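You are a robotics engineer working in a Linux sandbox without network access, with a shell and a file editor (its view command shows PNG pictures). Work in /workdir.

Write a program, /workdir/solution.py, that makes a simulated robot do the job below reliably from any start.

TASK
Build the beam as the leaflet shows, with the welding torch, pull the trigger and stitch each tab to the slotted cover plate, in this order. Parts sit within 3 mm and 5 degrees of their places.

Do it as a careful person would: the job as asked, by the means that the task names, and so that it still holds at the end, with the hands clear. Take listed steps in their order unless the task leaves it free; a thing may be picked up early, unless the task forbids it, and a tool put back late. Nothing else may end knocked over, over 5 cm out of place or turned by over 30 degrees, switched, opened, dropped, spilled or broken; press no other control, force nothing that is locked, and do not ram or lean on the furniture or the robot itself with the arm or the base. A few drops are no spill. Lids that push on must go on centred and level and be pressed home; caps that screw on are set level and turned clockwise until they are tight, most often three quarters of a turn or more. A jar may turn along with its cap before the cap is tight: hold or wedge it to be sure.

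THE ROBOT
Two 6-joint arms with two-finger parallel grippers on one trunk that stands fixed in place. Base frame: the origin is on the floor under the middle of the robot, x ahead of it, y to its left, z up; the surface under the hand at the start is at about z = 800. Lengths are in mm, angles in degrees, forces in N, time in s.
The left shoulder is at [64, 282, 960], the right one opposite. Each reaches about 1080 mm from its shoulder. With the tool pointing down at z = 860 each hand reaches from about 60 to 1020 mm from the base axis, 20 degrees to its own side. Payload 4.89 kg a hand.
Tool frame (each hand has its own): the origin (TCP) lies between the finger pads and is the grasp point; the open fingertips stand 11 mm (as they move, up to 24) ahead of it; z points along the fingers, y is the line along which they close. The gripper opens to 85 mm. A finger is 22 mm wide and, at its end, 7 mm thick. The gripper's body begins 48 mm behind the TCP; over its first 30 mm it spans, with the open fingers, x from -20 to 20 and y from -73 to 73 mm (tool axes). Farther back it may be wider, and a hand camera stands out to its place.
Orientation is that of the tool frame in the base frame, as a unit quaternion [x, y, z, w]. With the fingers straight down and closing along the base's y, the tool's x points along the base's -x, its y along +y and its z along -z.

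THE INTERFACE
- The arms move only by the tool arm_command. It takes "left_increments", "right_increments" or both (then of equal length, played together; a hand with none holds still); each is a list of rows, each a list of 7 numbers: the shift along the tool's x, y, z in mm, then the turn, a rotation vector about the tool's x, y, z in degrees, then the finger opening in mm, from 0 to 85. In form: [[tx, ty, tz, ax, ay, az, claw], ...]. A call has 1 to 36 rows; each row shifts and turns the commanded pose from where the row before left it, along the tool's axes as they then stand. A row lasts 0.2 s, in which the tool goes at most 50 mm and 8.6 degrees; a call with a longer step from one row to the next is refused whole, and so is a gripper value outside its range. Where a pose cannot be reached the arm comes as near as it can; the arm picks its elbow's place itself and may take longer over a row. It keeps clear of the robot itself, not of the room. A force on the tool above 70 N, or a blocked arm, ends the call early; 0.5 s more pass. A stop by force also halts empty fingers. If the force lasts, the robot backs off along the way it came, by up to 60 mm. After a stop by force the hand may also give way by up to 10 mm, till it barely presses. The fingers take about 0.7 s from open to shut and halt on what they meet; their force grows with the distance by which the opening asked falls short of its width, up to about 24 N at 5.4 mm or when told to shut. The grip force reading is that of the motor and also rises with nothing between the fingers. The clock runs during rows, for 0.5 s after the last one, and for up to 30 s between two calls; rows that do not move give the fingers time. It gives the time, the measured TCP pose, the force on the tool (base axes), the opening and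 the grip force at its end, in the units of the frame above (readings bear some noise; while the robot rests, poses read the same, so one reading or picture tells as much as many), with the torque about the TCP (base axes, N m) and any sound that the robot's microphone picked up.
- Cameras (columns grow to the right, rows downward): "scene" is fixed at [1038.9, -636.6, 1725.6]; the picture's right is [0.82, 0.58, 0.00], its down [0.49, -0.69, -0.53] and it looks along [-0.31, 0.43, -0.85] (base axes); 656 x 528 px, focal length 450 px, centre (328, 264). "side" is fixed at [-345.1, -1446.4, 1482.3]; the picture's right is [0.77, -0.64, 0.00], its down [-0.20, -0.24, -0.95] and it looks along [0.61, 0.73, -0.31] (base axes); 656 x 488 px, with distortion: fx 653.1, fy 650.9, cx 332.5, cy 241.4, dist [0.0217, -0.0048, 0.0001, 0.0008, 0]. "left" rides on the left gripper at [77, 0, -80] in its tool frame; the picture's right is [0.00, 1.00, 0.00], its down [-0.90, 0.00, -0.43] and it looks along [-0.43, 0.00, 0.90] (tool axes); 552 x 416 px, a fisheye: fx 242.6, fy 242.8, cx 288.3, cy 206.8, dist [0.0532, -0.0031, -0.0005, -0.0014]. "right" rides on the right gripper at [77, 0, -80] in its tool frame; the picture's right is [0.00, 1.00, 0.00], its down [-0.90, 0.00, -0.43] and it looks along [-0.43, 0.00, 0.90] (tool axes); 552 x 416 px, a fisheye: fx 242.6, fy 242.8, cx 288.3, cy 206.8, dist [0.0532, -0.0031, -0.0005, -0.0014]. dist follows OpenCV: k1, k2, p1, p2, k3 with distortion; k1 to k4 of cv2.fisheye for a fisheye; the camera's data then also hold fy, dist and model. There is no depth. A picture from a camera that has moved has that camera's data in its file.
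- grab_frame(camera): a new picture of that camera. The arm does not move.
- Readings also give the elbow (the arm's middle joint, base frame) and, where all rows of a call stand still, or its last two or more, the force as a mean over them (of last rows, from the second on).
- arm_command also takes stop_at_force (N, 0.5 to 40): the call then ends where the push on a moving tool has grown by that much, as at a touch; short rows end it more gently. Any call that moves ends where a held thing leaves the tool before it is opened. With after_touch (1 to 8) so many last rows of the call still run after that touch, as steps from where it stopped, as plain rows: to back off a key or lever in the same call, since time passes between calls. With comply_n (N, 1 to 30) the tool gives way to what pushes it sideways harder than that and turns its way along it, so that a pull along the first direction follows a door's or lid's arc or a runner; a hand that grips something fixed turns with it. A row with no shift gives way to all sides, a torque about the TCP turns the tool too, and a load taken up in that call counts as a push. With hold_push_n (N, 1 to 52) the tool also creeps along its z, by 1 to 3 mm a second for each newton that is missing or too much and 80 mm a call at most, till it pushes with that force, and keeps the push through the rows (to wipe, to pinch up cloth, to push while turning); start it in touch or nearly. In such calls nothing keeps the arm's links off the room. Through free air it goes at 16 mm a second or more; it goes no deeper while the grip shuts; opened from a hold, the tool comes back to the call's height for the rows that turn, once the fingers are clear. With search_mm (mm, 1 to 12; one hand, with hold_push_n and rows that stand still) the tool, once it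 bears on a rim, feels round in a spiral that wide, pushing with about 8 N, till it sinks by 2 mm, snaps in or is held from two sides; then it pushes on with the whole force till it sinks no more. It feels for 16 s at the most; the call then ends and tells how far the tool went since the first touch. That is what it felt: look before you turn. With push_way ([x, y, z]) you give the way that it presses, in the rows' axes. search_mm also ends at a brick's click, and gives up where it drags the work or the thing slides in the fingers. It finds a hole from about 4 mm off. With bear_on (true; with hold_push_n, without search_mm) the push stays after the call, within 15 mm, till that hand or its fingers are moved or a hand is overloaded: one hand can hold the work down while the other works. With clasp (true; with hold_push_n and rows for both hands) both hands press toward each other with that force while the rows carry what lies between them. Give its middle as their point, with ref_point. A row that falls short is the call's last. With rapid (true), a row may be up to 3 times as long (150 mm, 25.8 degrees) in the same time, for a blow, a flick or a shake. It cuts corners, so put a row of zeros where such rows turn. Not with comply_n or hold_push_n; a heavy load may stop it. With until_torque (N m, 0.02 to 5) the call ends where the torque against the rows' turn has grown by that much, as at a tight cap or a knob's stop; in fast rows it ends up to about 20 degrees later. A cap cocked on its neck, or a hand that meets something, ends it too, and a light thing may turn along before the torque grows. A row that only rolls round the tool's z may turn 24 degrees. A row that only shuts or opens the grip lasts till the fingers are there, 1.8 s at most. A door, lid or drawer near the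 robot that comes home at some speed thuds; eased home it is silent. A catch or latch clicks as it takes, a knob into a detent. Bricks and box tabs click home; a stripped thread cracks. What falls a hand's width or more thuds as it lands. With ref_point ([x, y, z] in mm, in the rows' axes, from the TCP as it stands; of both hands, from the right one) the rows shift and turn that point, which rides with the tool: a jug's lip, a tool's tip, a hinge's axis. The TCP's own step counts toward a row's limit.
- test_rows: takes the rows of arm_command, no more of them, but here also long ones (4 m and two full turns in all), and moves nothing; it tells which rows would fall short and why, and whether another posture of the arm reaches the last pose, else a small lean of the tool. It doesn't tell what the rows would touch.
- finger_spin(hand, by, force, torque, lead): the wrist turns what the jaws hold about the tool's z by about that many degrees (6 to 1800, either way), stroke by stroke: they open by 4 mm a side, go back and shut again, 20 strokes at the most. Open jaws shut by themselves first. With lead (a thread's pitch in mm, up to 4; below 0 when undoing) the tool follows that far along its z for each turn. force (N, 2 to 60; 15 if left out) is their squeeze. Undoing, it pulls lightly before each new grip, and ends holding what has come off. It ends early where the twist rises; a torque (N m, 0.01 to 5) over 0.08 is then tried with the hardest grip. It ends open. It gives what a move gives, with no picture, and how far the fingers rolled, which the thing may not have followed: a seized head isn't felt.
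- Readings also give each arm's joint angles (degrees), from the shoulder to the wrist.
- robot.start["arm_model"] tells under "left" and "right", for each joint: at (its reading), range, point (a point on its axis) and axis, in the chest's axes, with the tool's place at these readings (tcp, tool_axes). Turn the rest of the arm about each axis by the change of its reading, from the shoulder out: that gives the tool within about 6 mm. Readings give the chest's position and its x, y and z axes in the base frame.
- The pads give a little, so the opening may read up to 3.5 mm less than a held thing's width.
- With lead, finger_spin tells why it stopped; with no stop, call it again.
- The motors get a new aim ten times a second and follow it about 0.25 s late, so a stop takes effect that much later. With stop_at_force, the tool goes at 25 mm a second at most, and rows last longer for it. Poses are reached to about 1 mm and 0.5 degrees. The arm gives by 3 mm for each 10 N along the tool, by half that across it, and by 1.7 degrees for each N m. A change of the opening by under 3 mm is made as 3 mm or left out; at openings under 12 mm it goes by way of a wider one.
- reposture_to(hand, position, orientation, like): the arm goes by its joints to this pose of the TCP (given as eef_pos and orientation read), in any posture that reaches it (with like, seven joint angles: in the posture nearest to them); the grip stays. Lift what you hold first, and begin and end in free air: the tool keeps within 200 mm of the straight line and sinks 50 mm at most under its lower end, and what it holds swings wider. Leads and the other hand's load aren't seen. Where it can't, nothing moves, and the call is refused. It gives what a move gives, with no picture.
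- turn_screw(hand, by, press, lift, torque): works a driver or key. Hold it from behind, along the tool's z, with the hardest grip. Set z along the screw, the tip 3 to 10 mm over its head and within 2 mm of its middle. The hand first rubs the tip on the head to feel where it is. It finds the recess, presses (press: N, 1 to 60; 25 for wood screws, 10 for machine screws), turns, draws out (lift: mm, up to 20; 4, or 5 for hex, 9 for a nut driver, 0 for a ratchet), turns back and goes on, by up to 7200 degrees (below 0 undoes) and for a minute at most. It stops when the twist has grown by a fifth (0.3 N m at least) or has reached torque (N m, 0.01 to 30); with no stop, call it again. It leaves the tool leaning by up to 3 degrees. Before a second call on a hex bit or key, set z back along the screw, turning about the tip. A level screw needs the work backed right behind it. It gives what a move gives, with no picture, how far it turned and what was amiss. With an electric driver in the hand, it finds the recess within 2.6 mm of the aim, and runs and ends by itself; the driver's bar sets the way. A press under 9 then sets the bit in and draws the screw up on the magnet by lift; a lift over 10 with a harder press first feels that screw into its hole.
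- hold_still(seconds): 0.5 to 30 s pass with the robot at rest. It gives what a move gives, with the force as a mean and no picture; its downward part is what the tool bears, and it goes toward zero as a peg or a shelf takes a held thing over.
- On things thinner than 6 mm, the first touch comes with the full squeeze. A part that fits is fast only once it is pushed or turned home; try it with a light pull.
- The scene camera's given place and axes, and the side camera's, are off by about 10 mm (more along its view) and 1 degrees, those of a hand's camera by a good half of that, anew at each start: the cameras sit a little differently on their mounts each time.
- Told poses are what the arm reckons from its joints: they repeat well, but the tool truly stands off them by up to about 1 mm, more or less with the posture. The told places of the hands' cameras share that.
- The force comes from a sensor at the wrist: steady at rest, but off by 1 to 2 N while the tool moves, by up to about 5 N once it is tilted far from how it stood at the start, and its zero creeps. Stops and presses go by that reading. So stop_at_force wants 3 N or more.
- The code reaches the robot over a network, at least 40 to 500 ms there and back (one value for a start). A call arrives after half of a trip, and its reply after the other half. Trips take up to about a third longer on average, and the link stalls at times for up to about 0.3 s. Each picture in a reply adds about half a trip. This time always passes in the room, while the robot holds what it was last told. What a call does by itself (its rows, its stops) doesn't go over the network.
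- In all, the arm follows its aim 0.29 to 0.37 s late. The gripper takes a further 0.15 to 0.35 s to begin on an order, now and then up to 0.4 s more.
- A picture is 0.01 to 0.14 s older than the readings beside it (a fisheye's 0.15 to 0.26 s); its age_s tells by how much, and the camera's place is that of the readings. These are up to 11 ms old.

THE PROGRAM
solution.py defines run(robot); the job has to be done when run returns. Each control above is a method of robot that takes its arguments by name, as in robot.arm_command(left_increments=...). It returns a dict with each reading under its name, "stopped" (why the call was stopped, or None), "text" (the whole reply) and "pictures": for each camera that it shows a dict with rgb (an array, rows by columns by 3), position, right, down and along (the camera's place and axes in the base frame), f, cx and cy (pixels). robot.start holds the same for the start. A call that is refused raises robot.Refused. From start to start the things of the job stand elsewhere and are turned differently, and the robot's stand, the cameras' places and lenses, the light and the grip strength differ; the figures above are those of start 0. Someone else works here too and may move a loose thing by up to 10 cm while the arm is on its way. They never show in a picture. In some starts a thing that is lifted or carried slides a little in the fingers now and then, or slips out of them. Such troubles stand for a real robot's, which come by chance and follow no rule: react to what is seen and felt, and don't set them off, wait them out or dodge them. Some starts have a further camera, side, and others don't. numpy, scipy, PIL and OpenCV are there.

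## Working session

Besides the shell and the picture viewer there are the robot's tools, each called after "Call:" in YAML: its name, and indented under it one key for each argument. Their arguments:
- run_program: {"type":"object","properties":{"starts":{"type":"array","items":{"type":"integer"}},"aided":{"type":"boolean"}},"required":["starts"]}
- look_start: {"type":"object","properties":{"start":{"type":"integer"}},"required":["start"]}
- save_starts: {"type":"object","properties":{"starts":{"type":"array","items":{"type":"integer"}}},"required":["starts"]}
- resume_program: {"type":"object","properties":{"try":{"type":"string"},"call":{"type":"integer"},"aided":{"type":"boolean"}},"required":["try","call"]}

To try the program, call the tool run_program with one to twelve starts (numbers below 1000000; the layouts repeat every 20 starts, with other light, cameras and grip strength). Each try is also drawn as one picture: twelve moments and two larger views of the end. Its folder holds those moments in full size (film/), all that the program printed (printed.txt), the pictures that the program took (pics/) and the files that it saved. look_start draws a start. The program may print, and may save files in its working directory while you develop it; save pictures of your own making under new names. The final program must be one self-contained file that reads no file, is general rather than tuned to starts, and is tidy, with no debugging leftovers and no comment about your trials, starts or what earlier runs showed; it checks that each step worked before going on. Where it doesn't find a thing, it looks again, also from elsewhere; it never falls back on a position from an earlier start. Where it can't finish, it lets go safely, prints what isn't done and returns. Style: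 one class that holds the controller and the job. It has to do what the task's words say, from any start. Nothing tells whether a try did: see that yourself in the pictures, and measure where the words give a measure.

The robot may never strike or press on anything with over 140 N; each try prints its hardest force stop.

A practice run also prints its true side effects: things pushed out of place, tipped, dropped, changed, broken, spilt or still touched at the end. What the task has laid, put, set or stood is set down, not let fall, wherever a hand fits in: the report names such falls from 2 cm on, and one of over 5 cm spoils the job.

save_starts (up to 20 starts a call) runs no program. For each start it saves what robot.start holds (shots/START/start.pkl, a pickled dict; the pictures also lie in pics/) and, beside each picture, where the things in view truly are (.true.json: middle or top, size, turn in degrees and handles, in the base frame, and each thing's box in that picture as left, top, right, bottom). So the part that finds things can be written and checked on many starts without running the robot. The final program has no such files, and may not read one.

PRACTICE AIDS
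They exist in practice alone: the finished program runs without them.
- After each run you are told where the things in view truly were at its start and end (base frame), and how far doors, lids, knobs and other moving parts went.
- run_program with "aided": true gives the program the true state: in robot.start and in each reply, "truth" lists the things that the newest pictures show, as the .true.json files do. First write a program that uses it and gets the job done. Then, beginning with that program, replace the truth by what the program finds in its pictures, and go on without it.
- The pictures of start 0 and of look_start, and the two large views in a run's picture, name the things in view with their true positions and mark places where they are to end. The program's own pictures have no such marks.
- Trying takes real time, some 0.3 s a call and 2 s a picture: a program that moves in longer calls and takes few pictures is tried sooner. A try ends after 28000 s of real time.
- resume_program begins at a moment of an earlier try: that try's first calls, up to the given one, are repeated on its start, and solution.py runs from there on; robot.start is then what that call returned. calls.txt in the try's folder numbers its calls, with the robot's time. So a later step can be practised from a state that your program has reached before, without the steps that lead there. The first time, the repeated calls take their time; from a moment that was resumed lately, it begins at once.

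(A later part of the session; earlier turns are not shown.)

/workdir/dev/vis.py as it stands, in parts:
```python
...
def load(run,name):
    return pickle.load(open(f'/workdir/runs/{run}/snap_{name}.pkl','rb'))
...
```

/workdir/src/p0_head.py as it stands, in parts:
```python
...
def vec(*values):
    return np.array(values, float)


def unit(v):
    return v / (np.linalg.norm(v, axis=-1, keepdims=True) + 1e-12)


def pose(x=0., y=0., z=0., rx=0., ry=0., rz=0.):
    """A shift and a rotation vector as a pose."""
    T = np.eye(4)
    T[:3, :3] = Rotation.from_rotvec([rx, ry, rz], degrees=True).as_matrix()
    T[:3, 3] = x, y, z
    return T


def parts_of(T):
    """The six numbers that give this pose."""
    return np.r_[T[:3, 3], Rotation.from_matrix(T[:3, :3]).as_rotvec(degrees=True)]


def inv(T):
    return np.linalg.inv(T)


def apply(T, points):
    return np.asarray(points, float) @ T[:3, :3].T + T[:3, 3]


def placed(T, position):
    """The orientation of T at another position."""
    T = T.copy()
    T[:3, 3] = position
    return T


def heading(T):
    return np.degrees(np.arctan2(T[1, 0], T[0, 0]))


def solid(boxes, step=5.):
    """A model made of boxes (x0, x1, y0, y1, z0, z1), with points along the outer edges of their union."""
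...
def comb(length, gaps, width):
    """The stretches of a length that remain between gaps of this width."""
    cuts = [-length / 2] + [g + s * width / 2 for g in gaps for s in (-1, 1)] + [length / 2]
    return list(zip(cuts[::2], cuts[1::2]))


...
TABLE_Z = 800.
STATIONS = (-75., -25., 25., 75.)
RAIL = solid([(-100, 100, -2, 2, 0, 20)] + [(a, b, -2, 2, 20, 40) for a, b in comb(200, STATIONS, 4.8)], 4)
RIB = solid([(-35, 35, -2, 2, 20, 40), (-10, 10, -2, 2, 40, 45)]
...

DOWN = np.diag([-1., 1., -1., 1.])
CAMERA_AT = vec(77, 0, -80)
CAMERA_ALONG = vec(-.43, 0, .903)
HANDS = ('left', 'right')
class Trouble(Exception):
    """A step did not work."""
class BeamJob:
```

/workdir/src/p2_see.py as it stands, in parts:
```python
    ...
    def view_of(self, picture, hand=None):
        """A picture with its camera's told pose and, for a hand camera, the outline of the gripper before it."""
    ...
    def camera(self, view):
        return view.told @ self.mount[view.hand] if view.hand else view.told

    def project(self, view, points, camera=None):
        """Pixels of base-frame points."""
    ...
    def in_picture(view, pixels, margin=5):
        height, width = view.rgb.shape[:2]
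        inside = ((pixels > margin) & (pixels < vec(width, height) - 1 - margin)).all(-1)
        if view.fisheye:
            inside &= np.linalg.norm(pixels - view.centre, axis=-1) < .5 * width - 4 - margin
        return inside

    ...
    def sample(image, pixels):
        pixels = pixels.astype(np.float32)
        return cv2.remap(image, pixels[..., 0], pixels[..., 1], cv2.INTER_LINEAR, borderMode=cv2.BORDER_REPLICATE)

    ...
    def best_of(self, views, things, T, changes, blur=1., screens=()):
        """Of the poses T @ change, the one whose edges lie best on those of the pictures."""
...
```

View /workdir/pics/a.png

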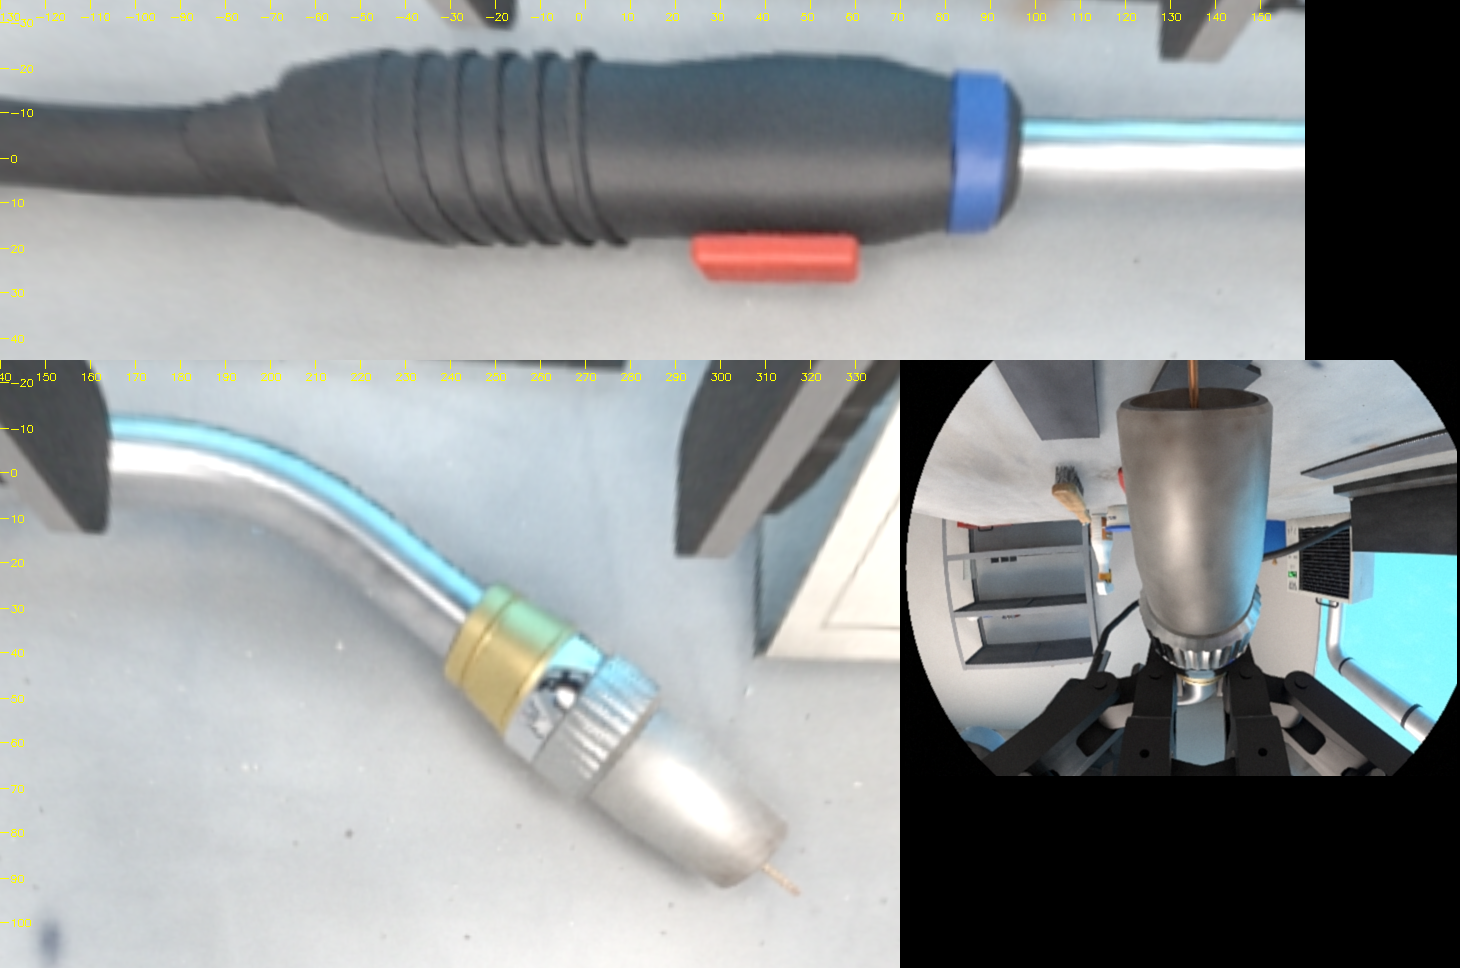

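```bash
cd /workdir/src; python - <<'EOF'
s=open('p0_head.py').read()
a=s.index("RAIL = solid"); b=s.index("DOWN = np.diag")
s=s[:a]+'''RAIL = solid([(-100, 100, -2, 2, 0, 20)] + [(a, b, -2, 2, 20, 38.6) for a, b in comb(200, STATIONS, 4.8)]
             + [(a, b, -2, 2, 38.6, 40) for a, b in comb(200, STATIONS, 7)], 4)
RIB = solid([(-35, 35, -2, 2, 20, 40), (-10, 10, -2, 2, 40, 43.6), (-9, 9, -1.1, 1.1, 43.6, 45)]
            + [(a, b, -2, 2, 0, 20) for a, b in comb(70, (-20, 20), 4.8)], 3)
COVER = solid([(-100, 100, s * 10.85, s * 25, 0, 5) for s in (-1, 1)]
              + [(a, b, -10.85, 10.85, 0, 5) for a, b in comb(200, STATIONS, 5.7)], 4)
JIG = solid([(-120, 120, -60, 60, 0, 12)]
            + [(e * 88, e * 100.7, y + s * 2.7, y + s * 8, 12, 26) for e in (-1, 1) for y in (-20, 20) for s in (-1, 1)]
            + [(e * 100.7, e * 105.7, y - 8, y + 8, 12, 26) for e in (-1, 1) for y in (-20, 20)], 4)
RAIL_HOLDERS, RIB_HOLDERS = (72, 112), (-81, -27, 27, 81)
BOARD = solid([(-115, 115, -130, 130, 0, 9)] + [(-104, 104, y - 6.5, y + 6.5, 9, 18) for y in RAIL_HOLDERS]
              + [(x - 6.5, x + 6.5, -37, 41, 9, 18) for x in RIB_HOLDERS], 7)

HERE = np.eye(4)
'''+s[b:]
open('p0_head.py','w').write(s)
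EOF
cat > p1_move.py <<'EOF'
    """The controller and the job."""

    def __init__(self, robot):
        self.robot = robot
        self.last = robot.start
        self.aim = {hand: self.measured(hand) for hand in HANDS}
        self.opening = {hand: min(85., self.width(hand)) for hand in HANDS}
        self.axis = {hand: vec(*robot.start['arm_model'][hand]['point'][0][:2]) for hand in HANDS}
        self.mount = {hand: HERE for hand in (*HANDS, None)}
        self.jig = self.board = None
        self.parts = (
            [SimpleNamespace(name='rail', model=RAIL, home=pose(0, y, 9), place=pose(0, at, 12), thick=4, grip=46)
             for y, at in zip(RAIL_HOLDERS, (-20, 20))]
            + [SimpleNamespace(name='rib', model=RIB, home=pose(x, 2, 9, rz=90), place=pose(at, 0, 12, rz=90),
                               thick=4, grip=46) for x, at in zip(RIB_HOLDERS, STATIONS)]
            + [SimpleNamespace(name='cover plate', model=COVER, home=pose(0, -94, 25), place=pose(0, 0, 52),
                               thick=50, grip=13)])
        for part in self.parts:
            part.state = 'waiting'

    # ------------------------------------------------------------------ moving

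    def measured(self, hand):
        T = np.eye(4)
        T[:3, :3] = Rotation.from_quat(self.last[hand + '_orientation']).as_matrix()
        return placed(T, self.last[hand + '_eef_pos'])

    def width(self, hand):
        return self.last[hand + '_grip_width']

    def move(self, goals, step=35., turn=8., rest=0, about=None, **options):
        """Takes each hand straight to its goal; about is a point that rides along and goes straight instead.

        Returns why the move stopped early, or None.
        """
        starts = {hand: self.aim[hand] for hand in goals}
        count = 1
        for hand, goal in goals.items():
            change = parts_of(inv(starts[hand]) @ goal)
            angle, arm = np.linalg.norm(change[3:]), 0 if about is None else np.linalg.norm(about - goal[:3, 3])
            length = max(np.linalg.norm(change[:3]), np.radians(angle) * arm)
            count = max(count, int(np.ceil(max(length / step, angle / turn))))
        paths, rows = {}, {}
        for hand, goal in goals.items():
            start = starts[hand]
            pivot = vec(0, 0, 0) if about is None else apply(inv(start), about)
            change = parts_of(pose(*-pivot) @ inv(start) @ goal @ pose(*pivot))
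            paths[hand] = [start @ pose(*pivot) @ pose(*change * min(1, k / count)) @ pose(*-pivot)
                           for k in range(count + rest + 1)]
            rows[hand] = [[*map(float, parts_of(inv(a) @ b)), float(self.opening[hand])]
                          for a, b in zip(paths[hand], paths[hand][1:])]
        lags = {hand: starts[hand][:3, 3] - self.measured(hand)[:3, 3] for hand in goals}
        for first in range(0, count + rest, 36):
            self.last = self.robot.arm_command(
                **{hand + '_increments': rows[hand][first:first + 36] for hand in goals}, **options)
            if self.last['stopped']:
                break
        stopped = self.last['stopped']
        for hand, goal in goals.items():
            here, start = self.measured(hand), starts[hand]
            if not stopped:
                self.aim[hand] = goal
            elif 'on the row' in stopped:
                way = goal[:3, 3] - start[:3, 3]
                done = (here[:3, 3] + lags[hand] - start[:3, 3]) @ way / max(way @ way, 1e-6)
                self.aim[hand] = start @ pose(*parts_of(inv(start) @ goal) * np.clip(done, 0, 1))
            else:
                self.aim[hand] = here
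        if not stopped and any(np.linalg.norm(goal[:3, 3] - self.measured(hand)[:3, 3]) > 20
                               for hand, goal in goals.items()):
            self.move_back(starts)
            raise Trouble('a pose is out of reach')
        return stopped

    def move_back(self, starts):
        """Draws commanded poses that have run beyond an arm's reach back to where the arm is."""
        rows = {}
        for hand in starts:
            start = self.aim[hand]
            change = parts_of(inv(start) @ self.measured(hand))
            path = [start @ pose(*change * k / 18) for k in range(19)]
            rows[hand + '_increments'] = [[*map(float, parts_of(inv(a) @ b)), float(self.opening[hand])]
                                          for a, b in zip(path, path[1:])]
            self.aim[hand] = path[-1]
        self.last = self.robot.arm_command(**rows)

    def go(self, hand, goal, opening=None, **options):
        if opening is not None:
            self.opening[hand] = opening
        return self.move({hand: goal}, **options)

    def shifted(self, hand, goal):
        """The pose to command so that the measured pose becomes goal, given how the arm lags its aim now."""
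        here, aim = self.measured(hand), self.aim[hand]
        return placed(goal @ inv(here) @ aim, aim[:3, 3] + goal[:3, 3] - here[:3, 3])

    def settle(self, hand, goal):
        """Brings the measured pose onto goal as closely as the arm allows."""
        for _ in range(4):
            error = parts_of(inv(self.measured(hand)) @ goal)
            if np.linalg.norm(error[:3]) < .2 and np.linalg.norm(error[3:]) < .1:
                return
            if self.go(hand, self.shifted(hand, goal), step=15, rest=2):
                return

    def grip(self, hand, opening):
        self.go(hand, self.aim[hand], opening, rest=5)
        return self.width(hand)

    def rise(self, hand, height, step=20):
        if self.aim[hand][2, 3] < height - 1:
            return self.go(hand, placed(self.aim[hand], [*self.aim[hand][:2, 3], height]), step=step)

    def overreach(self, hand, goal):
        """By how much the wrist would lie beyond its comfortable reach."""
        wrist = apply(goal, vec(0, 0, -242))
        return np.linalg.norm(wrist[:2] - self.axis[hand]) - np.sqrt(810 ** 2 - (wrist[2] - 960) ** 2) - 105

    def reachable(self, hand, goal):
        """The goal, drawn in toward the arm as far as its reach demands."""
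        inward = unit(self.axis[hand] - apply(goal, vec(0, 0, -242))[:2])
        return pose(*inward * max(0., self.overreach(hand, goal) + 10)) @ goal

    def park(self, hand):
        side = np.sign(self.axis[hand][1])
        goal = pose(400, side * 400, 1060) @ DOWN
        if not np.allclose(self.aim[hand], goal):
            self.rise(hand, 960)
            self.go(hand, goal, step=45)

    def picture(self, hand):
        self.last = self.robot.grab_frame(camera=hand)
        return self.view_of(self.last['pictures'][hand], hand)

    def look_from(self, hand, goal, opening=None):
        self.go(hand, self.reachable(hand, goal), opening, step=45, rest=2)
        return self.picture(hand)

    def look_at(self, hand, target, distance, yaw=0., tilt=0., opening=None):
        turned = pose(rz=yaw) @ pose(ry=tilt) @ DOWN
        goal = placed(turned, target - turned[:3, :3] @ (CAMERA_AT + distance * CAMERA_ALONG))
        return self.look_from(hand, goal, opening)
EOF
cat > p3_find.py <<'EOF'

    # ------------------------------------------------------------------ finding

    def candidates(self, view, probes, height, centre, radius, yaws, count=5):
        """Likely poses on the table of a thing whose plan view shows each probe's cue (cue, x, y, length, width)."""
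        cell = 2.5
        ticks = np.arange(-radius, radius + cell, cell)
        plan = np.stack([*np.meshgrid(ticks, ticks), np.full((len(ticks),) * 2, height)], -1)
        found = []
        for yaw in yaws:
            T = pose(centre[0], centre[1], TABLE_Z, rz=yaw)
            pixels = self.project(view, apply(T, plan))
            photo = cv2.GaussianBlur(self.sample(view.rgb, pixels), (0, 0), .7)
            inside = self.in_picture(view, pixels).astype(np.float32)
            tint = photo / (photo.sum(2, keepdims=True) + .15)
            tint /= np.median(tint[inside > 0], axis=0) if inside.any() else 1
            cues = {'dark': lambda: np.clip((.65 - photo.max(2)) / .3, 0, 1),
                    'red': lambda: np.clip((tint[..., 0] - tint[..., 1:].max(2) - .15) / .5, 0, 1),
                    'blue': lambda: np.clip((tint[..., 2] - tint[..., :2].max(2) - .1) / .35, 0, 1),
                    'end': lambda: np.tanh(np.linalg.norm(cv2.Sobel(photo, -1, 1, 0), axis=2) / .7),
                    'side': lambda: np.tanh(np.linalg.norm(cv2.Sobel(photo, -1, 0, 1), axis=2) / .7)}
            cues = {name: cues[name]() * inside for name in {probe[0] for probe in probes}}
            score = 0
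            for name, x, y, length, width in probes:
                mean = cv2.blur(cues[name], (max(1, round(length / cell)), max(1, round(width / cell))))
                mean = cv2.warpAffine(mean, np.float32([[1, 0, -x / cell], [0, 1, -y / cell]]), mean.shape[::-1])
                score = score + np.sqrt(np.maximum(mean, 0))
            peaks = np.argwhere(score == cv2.dilate(score, np.ones((9, 9), np.uint8)))
            for row, column in sorted(peaks, key=lambda p: -score[p[0], p[1]])[:3]:
                found.append((score[row, column], T @ pose(ticks[column], ticks[row])))
        best = []
        for _, T in sorted(found, key=lambda f: -f[0]):
            if len(best) < count and all(np.linalg.norm(T[:3, 3] - B[:3, 3]) > 15 or T[:3, 0] @ B[:3, 0] < .97
                                         for B in best):
                best.append(T)
        return best

    @staticmethod
    def rectangle(length, width):
        """Probes for the four sides of a rectangle."""
        return ([('side', x * length / 4, y * width / 2, length / 2, 4) for x in (-1, 1) for y in (-1, 1)]
                + [('end', x * length / 2, 0, 4, width) for x in (-1, 1)])

    def track(self, view, things, T, spread=0, screens=()):
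        """Fits things that stand on the table near the pose T, first trying shifts of up to spread."""
        if spread:
            shifts = np.linspace(-spread, spread, 2 * int(np.ceil(spread / 2.5)) + 1)
            changes = [(x, y, 0, 0, 0, yaw) for x in shifts for y in shifts for yaw in (-3, -1.5, 0, 1.5, 3)]
            T = self.best_of([view], things, T, changes, 1.5, screens)
        return self.fit([view], things, T, (10, 10, 0, 0, 0, 5), (4, 3, 2, 2), screens)

    def on_jig(self):
        return [(JIG, HERE)] + [(part.model, part.place) for part in self.parts if part.state == 'placed']

    def on_board(self):
        return [(BOARD, HERE)] + [(part.model, part.home) for part in self.parts if part.state == 'waiting']

    def search(self, view, what, screens=()):
        """The best match for the jig or the board anywhere on the bench in this view, and how good it is."""
        if what == 'jig':
            things, probes, height = self.on_jig(), self.rectangle(240, 120), 10
            probes += [('dark', x, 0, 100, 100) for x in (-55, 55)]
            flips = [HERE]
            yaws = np.arange(0, 180, 4)
        else:
            things, probes, height = self.on_board(), self.rectangle(230, 260), 8
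            flips = [HERE, pose(rz=180)]
            yaws = np.arange(-90, 90, 4)
        known = getattr(self, what)
        centre, radius = (vec(660, 60), 520) if known is None else (known[:2, 3], 300)
        fits = [self.track(view, things, T @ flip, 7.5, screens)
                for T in self.candidates(view, probes, height, centre, radius, yaws, 3) for flip in flips]
        return max(fits, key=lambda f: f[1], default=(None, 0.))
EOF
cd ../dev; cat > t4.py <<'EOF'
from off import *
import types
for s in range(0,20,2):
    st=pickle.load(open(f'../shots/{s}/start.pkl','rb'))
    o=BeamJob(types.SimpleNamespace(start=st))
    tr={t['name']:t for f in glob.glob(f'../shots/{s}/pics/*.true.json') for t in json.load(open(f))['things']} if (json:=__import__('json')) else 0
    J=np.array(tr['beam jig']['centre']); out=f'{s:2d}'
    for cam in ('left','right','scene'):
        v=o.view_of(st['pictures'][cam],cam if cam!='scene' else None)
        for what,off in (('jig',0),('board',vec(30,270,0))):
            if (cam,what) in (('left','jig'),('right','board')): continue
            t=time.time(); T,sh=o.search(v,what)
            out+=f' | {cam[0]} {what} {(T[:2,3]-(J+off)[:2]).round(0)} {heading(T):.0f} {sh:.2f}'
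    print(out,round(time.time()-t,1))
EOF
python t4.py
```

```text
 0 | l board [ 14. -13.] 89 0.38 | r jig [-8. -7.] 90 0.85 | s jig [-12.   1.] 90 0.88 | s board [-10.   7.] -0 0.85 5.4
 2 | l board [-11. -15.] 0 0.63 | r jig [ -4. -10.] 91 0.94 | s jig [-26.  -2.] 90 0.83 | s board [-41. -10.] 1 0.79 5.8
 4 | l board [  7. -51.] 92 0.42 | r jig [4. 3.] 91 0.73 | s jig [304. 450.] 3 0.42 | s board [ -5. -42.] 1 0.45 5.3
 6 | l board [ 5. -4.] -0 0.81 | r jig [-3. -2.] 90 0.71 | s jig [ 0. 28.] 89 0.94 | s board [20. 10.] -92 0.51 5.1
 8 | l board [ -2. -10.] 1 0.48 | r jig [ -2. -13.] 90 0.76 | s jig [ -0. -38.] 90 0.59 | s board [ -1. -38.] 0 0.55 6.3
10 | l board [  2. -27.] 180 0.51 | r jig [ 2. -0.] 89 0.92 | s jig [15.  1.] 92 0.70 | s board [13.  7.] -0 0.89 5.0
12 | l board [ 4. -1.] -1 0.42 | r jig [5. 6.] 90 0.63 | s jig [ 14. -16.] 90 0.77 | s board [ 12. -15.] -0 0.70 5.0
14 | l board [-5.  8.] -1 0.54 | r jig [-14.   6.] 90 0.64 | s jig [15. 31.] 89 0.80 | s board [26. 16.] 89 0.58 4.8
16 | l board [ -7. -10.] -1 0.57 | r jig [-1. -2.] 90 0.79 | s jig [ 4. 10.] 91 0.91 | s board [ 1. 14.] 1 0.86 6.7
18 | l board [ 4. 36.] -93 0.34 | r jig [483.  54.] 7 0.83 | s jig [  7. -22.] 89 0.86 | s board [ 16. -36.] -4 0.50 5.3
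```

```bash
cd /workdir/src; python - <<'EOF'
s=open('p3_find.py').read()
s=s.replace("""            inside = self.in_picture(view, pixels).astype(np.float32)
""","""            eye = apply(inv(T), self.camera(view)[:3, 3])
            steep = np.linalg.norm(plan - eye, axis=2) < 2.3 * eye[2]
            inside = (self.in_picture(view, pixels) & steep).astype(np.float32)
""")
s=s.replace("""            probes += [('dark', x, 0, 100, 100) for x in (-55, 55)]
""","""            probes += [('dark', x, 0, 100, 100) for x in (-55, 55)] + [('red', x, 0, 25, 60) for x in (-97, 97)]
""")
s=s.replace("""        fits = [self.track(view, things, T @ flip, 7.5, screens)
                for T in self.candidates(view, probes, height, centre, radius, yaws, 3) for flip in flips]
        return max(fits, key=lambda f: f[1], default=(None, 0.))
""","""        best = None, 0.
        for rank, T in enumerate(self.candidates(view, probes, height, centre, radius, yaws, 3)):
            for flip in flips:
                fitted, share = self.track(view, things, T @ flip, 7.5, screens)
                if share - .1 * rank > best[1]:
                    best = fitted, share - .1 * rank
        return best

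    def find(self, hand, what):
        \"\"\"Looks for the jig or the board from high above, from one place after another.\"\"\"
        known = getattr(self, what)
        first = vec(650, -100 if what == 'jig' else 170) if known is None else known[:2, 3]
        self.rise(hand, 960)
        for offset in ((0, 0), (-70, -90), (-70, 90), (60, 0), (-160, 0)):
            view = self.look_from(hand, pose(*np.minimum(first + offset, (720, 280)), 1100) @ DOWN)
            T, share = self.search(view, what)
            if share > .55:
                if what == 'jig' and T[1, 0] < 0:
                    T = T @ pose(rz=180)
                setattr(self, what, T)
                return
        raise Trouble(f'the {what} was not found')

    def refresh(self, view, what, screens=()):
        \"\"\"Measures the jig or the board anew in a close view; False if it is no longer about where it was.\"\"\"
        things = self.on_jig() if what == 'jig' else self.on_board()
        for spread in (0, 12):
            T, share = self.track(view, things, getattr(self, what), spread, screens)
            if share > .62:
                setattr(self, what, T)
                return True
        return False

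    def calibrate(self, hand):
        \"\"\"Finds how the hand's camera truly sits on its mount, from several views of the empty jig.\"\"\"
        jig = [(JIG, HERE)]
        shifts = np.arange(-15, 16, 3)
        changes = [(x, y, z, 0, 0, yaw) for x in shifts for y in shifts for z in (-8, 0, 8) for yaw in (-1.5, 0, 1.5)]
        corners = JIG.points[::20]
        for attempt in range(3):
            self.mount[hand] = HERE
            if attempt or self.jig is None:
                self.find(hand, 'jig')
            seen = []
            for yaw, tilt, along, distance in ((0, 0, 0, 210), (-90, 0, 30, 190), (0, 0, 90, 165), (0, -25, 0, 210),
                                               (0, 0, -90, 165), (80, 0, -30, 190)):
                view = self.look_at(hand, apply(self.jig, vec(along, 0, 12)), distance, yaw, tilt, 85)
                T = self.best_of([view], jig, self.jig, changes, 2)
                T, share = self.fit([view], jig, T, (10, 10, 10, 1, 1, 2))
                if share > .5:
                    seen.append((view, T))
            if len(seen) < 5:
                continue

            def misses(x):
                return np.concatenate([
                    self.project(v, apply(self.jig @ pose(x[6], x[7], rz=x[8]), corners), v.told @ pose(*x[:6]))
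                    - self.project(v, apply(T, corners)) for v, T in seen]).ravel()

            x = least_squares(misses, np.zeros(9), loss='soft_l1').x
            self.mount[hand], T = pose(*x[:6]), self.jig @ pose(x[6], x[7], rz=x[8])
            views = [view for view, _ in seen]
            for _ in range(2):
                T = self.fit(views, jig, T, (10, 10, .3, 0, 0, 2), (3, 2, 2), calibrate=True)[0]
            singles = [self.fit([view], jig, T, (5, 5, 0, 0, 0, 2), (3, 2)) for view in views]
            if all(share > .6 and np.linalg.norm(single[:3, 3] - T[:3, 3]) < 1.2 for single, share in singles):
                self.jig = placed(T, [*T[:2, 3], TABLE_Z])
                return
        raise Trouble(f'the {hand} camera could not be calibrated')
""")
open('p3_find.py','w').write(s)
EOF
cat > p4_build.py <<'EOF'

    # ------------------------------------------------------------------ building

    @staticmethod
    def over(T, height):
        """The tool pointing down at this height over a part, closing across it, its camera on the robot's side."""
        yaw = (heading(T) + 135) % 180 - 135
        return pose(*apply(T, vec(0, 0, height)), rz=yaw) @ DOWN

    def hand_for(self, part, lying):
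        goals = [self.over(T, 110) for T in (lying, self.jig @ part.place)]
        strain = {hand: max(self.overreach(hand, goal) for goal in goals) for hand in HANDS}
        return 'left' if strain['left'] < max(-10, strain['right']) else 'right'

    def look_beside(self, hand, T, opening):
        """A view of a standing part from a little to one side, so that its face shows."""
        goal = placed(self.over(T, 0), [*T[:2, 3], CARRY_Z])
        aside = goal[:3, 1] * -np.sign(goal[:3, 1] @ vec(1, .5, 0))
        return self.look_from(hand, pose(*35 * aside) @ goal, opening)

    def others(self, part, what):
        T = getattr(self, what)
        things = self.on_jig() if what == 'jig' else self.on_board()
        return [(model.boxes, T @ at) for model, at in things if at is not part.place and at is not part.home]

    def locate(self, hand, part):
        """The part's pose in its holder, from a close view."""
        for _ in range(3):
            view = self.look_beside(hand, self.board @ part.home, part.thick + 26)
            if self.refresh(view, 'board'):
                T, share = self.fit([view], [(part.model, HERE)], self.board @ part.home, (2, 1, .3, .3, .3, 1),
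                                    (3, 2, 2), self.others(part, 'board'))
                self.note('locate', part.name, parts_of(inv(self.board @ part.home) @ T), share)
                return T if share > .45 else None
            self.find(hand, 'board')
        raise Trouble('the board does not stay in sight')

    def holds(self, hand, part):
        return abs(self.width(hand) - part.thick) < 2.5

    def pick(self, hand, part, T):
        """Takes the part that stands at T and lifts it. Returns its pose in the tool's frame, or None."""
        goal = self.over(T, part.grip)
        self.go(hand, pose(z=40) @ goal, part.thick + 20, rest=1)
        self.settle(hand, pose(z=40) @ goal)
        if not self.go(hand, self.shifted(hand, goal), step=10, stop_at_force=6):
            self.grip(hand, 0)
            held = inv(self.measured(hand)) @ T
            if self.holds(hand, part):
                self.rise(hand, goal[2, 3] + 20, step=7)
            if self.holds(hand, part):
                self.rise(hand, CARRY_Z, step=15)
            if self.holds(hand, part):
                return pose(y=-held[1, 3]) @ held
        self.grip(hand, part.thick + 16)
        self.rise(hand, CARRY_Z)
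        return None

    def in_hand(self, view, part, held):
        """The held part's pose in the tool's frame; it may have slid or tipped between the pads."""
        thing = [(part.model, HERE)]
        T, share = self.fit([view], thing, view.tool @ held, (2, .3, 2, .1, 1, .2), (3, 2, 2))
        slides = [(x, 0, z, 0, tip, 0) for x in np.arange(-4, 5.) for z in np.arange(-10, 3.) for tip in (-2, 0, 2)]
        slid = self.best_of([view], thing, view.tool @ held, slides, .8)
        slid, slid_share = self.fit([view], thing, slid, (2, .3, 2, .1, 1, .2), (2, 2))
        self.note('in hand', parts_of(inv(view.tool @ held) @ T), share, parts_of(inv(view.tool @ held) @ slid), slid_share)
        return inv(view.tool) @ (slid if slid_share > share + .03 else T)

    def seat_pose(self, part, held):
        """The tool's pose with the held part in its place."""
        goals = [self.jig @ part.place @ pose(rz=flip) @ inv(held) for flip in (0, 180)]
        return max(goals, key=lambda goal: goal[:3, 0] @ vec(-1, 1, 0))

    def line_up(self, hand, part, held, clearance):
        """Holds the part just over its place, measuring part and jig in the same picture. None if it is lost."""
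        for _ in range(4):
            goal = self.seat_pose(part, held)
            view = self.look_from(hand, placed(goal, [*goal[:2, 3], CARRY_Z]))
            if not self.holds(hand, part):
                return None
            held = self.in_hand(view, part, held)
            if not self.refresh(view, 'jig', [(part.model.boxes, view.tool @ held)]):
                self.find(hand, 'jig')
                continue
            if np.linalg.norm((self.seat_pose(part, held) - view.tool)[:2, 3]) > 15:
                continue
            self.go(hand, self.shifted(hand, pose(z=clearance) @ self.seat_pose(part, held)), step=12, rest=2)
            view = self.picture(hand)
            if not self.holds(hand, part):
                return None
            held = self.in_hand(view, part, held)
            if self.refresh(view, 'jig', [(part.model.boxes, view.tool @ held)]):
                if np.linalg.norm((self.seat_pose(part, held) - view.tool)[:2, 3]) < 5:
                    return held
            self.rise(hand, CARRY_Z)
        raise Trouble('the jig does not stay in sight')

    def insert(self, hand, part, held):
        """Lowers the part into its place, feeling round for it where it stops short."""
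        entry = {'rail': 14, 'rib': 40, 'cover plate': 5}[part.name]
        held = self.line_up(hand, part, held, entry + 7)
        if held is None:
            return False
        seat = self.seat_pose(part, held)
        for x, y in ((0, 0), (0, .8), (0, -.8), (1, 0), (-1, 0), (1, 1), (-1, -1), (1, -1), (-1, 1), (0, 1.7), (0, -1.7)):
            goal = seat @ pose(x, y)
            self.settle(hand, placed(goal, [*goal[:2, 3], self.measured(hand)[2, 3]]))
            self.go(hand, self.shifted(hand, pose(z=-3) @ goal), step=4, stop_at_force=7)
            short = self.measured(hand)[2, 3] - seat[2, 3]
            self.note('insert', (x, y), round(short, 1), parts_of(inv(goal) @ self.measured(hand)), self.last[hand + '_force'])
            if short < 2.5 or not self.holds(hand, part):
                break
            self.go(hand, pose(z=5) @ self.aim[hand], step=5, rest=1)
        return True

    def seated(self, hand, part):
        """The part's pose near its place in the jig, from a close view, or None."""
        place = self.jig @ part.place
        view = self.look_beside(hand, place, None)
        self.refresh(view, 'jig', [(part.model.boxes, place)])
        place, thing, screens = self.jig @ part.place, [(part.model, HERE)], self.others(part, 'jig')
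        T = self.best_of([view], thing, place, [(x, 0, z, 0, 0, 0) for x in (-2, 0, 2) for z in range(0, 43)], 1, screens)
        T, share = self.fit([view], thing, T, (2, 1, 3, 2, 2, 1), (3, 2, 2), screens)
        self.note('seated', parts_of(inv(place) @ T), share)
        return T if share > .45 else None

    def fit_part(self, part):
        T = None
        for _ in range(6):
            hand = self.hand_for(part, self.board @ part.home)
            self.park('left' if hand == 'right' else 'right')
            T = self.locate(hand, part) if T is None else T
            if T is None:
                raise Trouble(f'a {part.name} is not to be found')
            held, T = self.pick(hand, part, T), None
            if held is None:
                continue
            part.state = 'held'
            inserted = self.insert(hand, part, held)
            self.grip(hand, part.thick + 14)
            self.rise(hand, CARRY_Z)
            T = self.seated(hand, part) if inserted else None
            if T is not None:
                error = parts_of(inv(self.jig @ part.place) @ T)
                if np.linalg.norm(error[:3]) < 2.5 and np.linalg.norm(error[3:]) < 4:
                    part.state = 'placed'
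                    return
            part.state = 'waiting'
        raise Trouble(f'a {part.name} does not go into its place')

    def build(self):
        self.park('left')
        self.calibrate('right')
        self.park('right')
        self.calibrate('left')
        self.find('left', 'board')
        for part in self.parts:
            self.fit_part(part)
EOF
sed -i 's/^HANDS = /CARRY_Z = 925.\nHANDS = /' p0_head.py
cat > ../dev/dbg.py <<'EOF'


import pickle, traceback
np.set_printoptions(suppress=True, precision=2, linewidth=200)
class Dbg(BeamJob):
    count = 0; log = None
    def note(s, *a):
        a = [round(float(x), 2) if isinstance(x, (float, np.floating)) else x for x in a]
        with open('log.txt', 'a') as f: print(f"{s.last['time_s']:.0f}s", *a, file=f)
    def picture(s, hand):
        v = BeamJob.picture(s, hand); s.count += 1
        d = dict(pic=s.last['pictures'][hand], last={k: x for k, x in s.last.items() if k != 'pictures'}, hand=hand, mount=dict(s.mount), jig=s.jig, board=s.board, states=[p.state for p in s.parts], by=[f.name for f in traceback.extract_stack()][-5:-1])
        pickle.dump(d, open(f'v{s.count:03d}.pkl', 'wb')); s.note('pic', s.count, hand, *d['by'][1:])
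        return v
    def move(s, goals, *a, **k):
        st = BeamJob.move(s, goals, *a, **k)
        heard = [l for l in s.last['text'].split('\n') if l.startswith('heard') or 'reach' in l or 'leant' in l]
        if (st and 'on the row' not in st) or heard: s.note('MOVE', st, heard, [f.name for f in traceback.extract_stack()][-5:-1])
        return st
    def keep(s, name):
        pickle.dump({k: v for k, v in s.__dict__.items() if k not in ('robot', 'last', 'parts')} | {'states': [p.state for p in s.parts]}, open(name + '.pkl', 'wb'))
EOF
cat > ../dev/r1.py <<'EOF'
def run(robot):
    j = Dbg(robot)
    try:
        j.build()
        j.note('mounts', parts_of(j.mount['left']), parts_of(j.mount['right']), 'jig', parts_of(j.jig))
        j.park('left'); j.keep('built')
        H = j.jig[:3, 3] + vec(197, -276, 15)
        j.look_from('right', pose(H[0] - 60, H[1], 1080) @ DOWN, 85)
        for a, b, yaw, tilt in ((20, 0, -90, 15), (-30, 0, 0, 15), (60, 0, 0, 0), (200, 10, 0, 10), (280, 65, 0, 10), (280, 65, -50, 10)):
            j.look_at('right', H + vec(-b + .04 * a, a, 0), 170, yaw, tilt)
        j.park('right'); j.keep('end')
    except Trouble as e:
        print('TROUBLE', e)
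EOF
cat > ../dev/mk.sh <<'EOF'
#!/bin/bash
cd /workdir; cat src/p[0-8]*.py dev/dbg.py dev/$1.py > solution.py; python -m py_compile solution.py
EOF
chmod +x ../dev/mk.sh; ../dev/mk.sh r1
```

```text
(no output)
```

Call:
run_program:
  starts: [6]
  aided: true

```text
start 6: the program crashed; ended at 5 s after 3 calls; force stops 0; side effects: none; picture: runs/031_start6/film.png
truly, at the start (base frame, mm): long notched rail middle [615.0, 347.0, 829.0], turned 0.0 degrees; long notched rail middle [615.0, 307.0, 829.0], turned 0.0 degrees; short cross rib middle [534.0, 237.0, 831.0], turned -90.0 degrees; short cross rib middle [588.0, 237.0, 831.0], turned -90.0 degrees; short cross rib middle [642.0, 237.0, 831.0], turned -90.0 degrees; short cross rib middle [696.0, 237.0, 831.0], turned -90.0 degrees; slotted cover plate middle [615.0, 141.0, 827.0], turned 0.0 degrees; welding torch middle [745.0, -191.0, 814.0], turned -144.0 degrees; beam jig middle [585.0, -35.0, 813.0], turned -90.0 degrees; trigger mode dial middle [730.0, 545.0, 1068.0], turned to 0.0 degrees (shut 0.0, open 70.0); steel test coupon middle [550.0, -235.0, 803.0], turned -86.0 degrees; steel test coupon middle [658.0, -241.0, 803.0], turned -109.0 degrees; gas nozzle middle [720.0, -17.0, 813.0], turned -144.0 degrees; gas test button middle [733.0, 612.0, 985.0], slid to -0.0 (shut 0.0, open 4.0); torch trigger middle [761.0, -268.0, 815.0], slid to -0.0 (shut 0.0, open 4.0); welding magnet middle [555.0, 426.0, 808.0], turned 10.0 degrees
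truly, at the end (base frame, mm): long notched rail middle [615.0, 347.0, 829.0], turned 0.0 degrees; long notched rail middle [615.0, 307.0, 829.0], turned 0.0 degrees; short cross rib middle [534.0, 237.0, 831.0], turned -90.0 degrees; short cross rib middle [588.0, 237.0, 831.0], turned -90.0 degrees; short cross rib middle [642.0, 237.0, 831.0], turned -90.0 degrees; short cross rib middle [696.0, 237.0, 831.0], turned -90.0 degrees; slotted cover plate middle [615.0, 141.0, 827.0], turned 0.0 degrees; welding torch middle [745.0, -191.0, 814.0], turned -144.0 degrees; welding magnet middle [555.0, 426.0, 808.0], turned 10.0 degrees; gas nozzle middle [720.0, -17.0, 813.0], turned -144.0 degrees; beam jig middle [585.0, -35.0, 813.0], turned -90.0 degrees; magnetic earth clamp middle [545.0, 565.0, 831.0], turned -90.0 degrees; steel test coupon middle [658.0, -241.0, 803.0], turned -109.0 degrees; steel test coupon middle [550.0, -235.0, 803.0], turned -86.0 degrees; torch trigger middle [761.0, -268.0, 815.0], slid to -0.0 (shut 0.0, open 4.0); trigger mode dial middle [730.0, 545.0, 1068.0], turned to 0.0 degrees (shut 0.0, open 70.0)
truly, parts that move: trigger mode dial turns from 0 (shut) to 70 (open) degrees: 0 at the start, 0 to 0 on the way, 0 at the end; gas test button slides from 0 (shut) to 4 (open) mm: -0 at the start, -0 to -0 on the way, -0 at the end; torch trigger slides from 0 (shut) to 4 (open) mm: -0 at the start, -0 to -0 on the way, -0 at the end
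Traceback (most recent call last):
  File "solution.py", line 738, in run
    j.build()
    ~~~~~~~^^
  File "solution.py", line 708, in build
    self.calibrate('right')
    ~~~~~~~~~~~~~~^^^^^^^^^
  File "solution.py", line 529, in calibrate
    self.find(hand, 'jig')
    ~~~~~~~~~^^^^^^^^^^^^^
  File "solution.py", line 501, in find
    view = self.look_from(hand, pose(*np.minimum(first + offset, (720, 280)), 1100) @ DOWN)
  File "solution.py", line 248, in look_from
    return self.picture(hand)
           ~~~~~~~~~~~~^^^^^^
  File "solution.py", line 724, in picture
    v = BeamJob.picture(s, hand); s.count += 1
  File "solution.py", line 244, in picture
    return self.view_of(self.last['pictures'][hand], hand)
           ~~~~~~~~~~~~^^^^^^^^^^^^^^^^^^^^^^^^^^^^^^^^^^^
  File "solution.py", line 269, in view_of
    view.tool = self.measured(hand)
                ~~~~~~~~~~~~~^^^^^^
  File "solution.py", line 136, in measured
    T[:3, :3] = Rotation.from_quat(self.last[hand + '_orientation']).as_matrix()
                                   ~~~~~~~~~^^^^^^^^^^^^^^^^^^^^^^^
KeyError: 'right_orientation'
```

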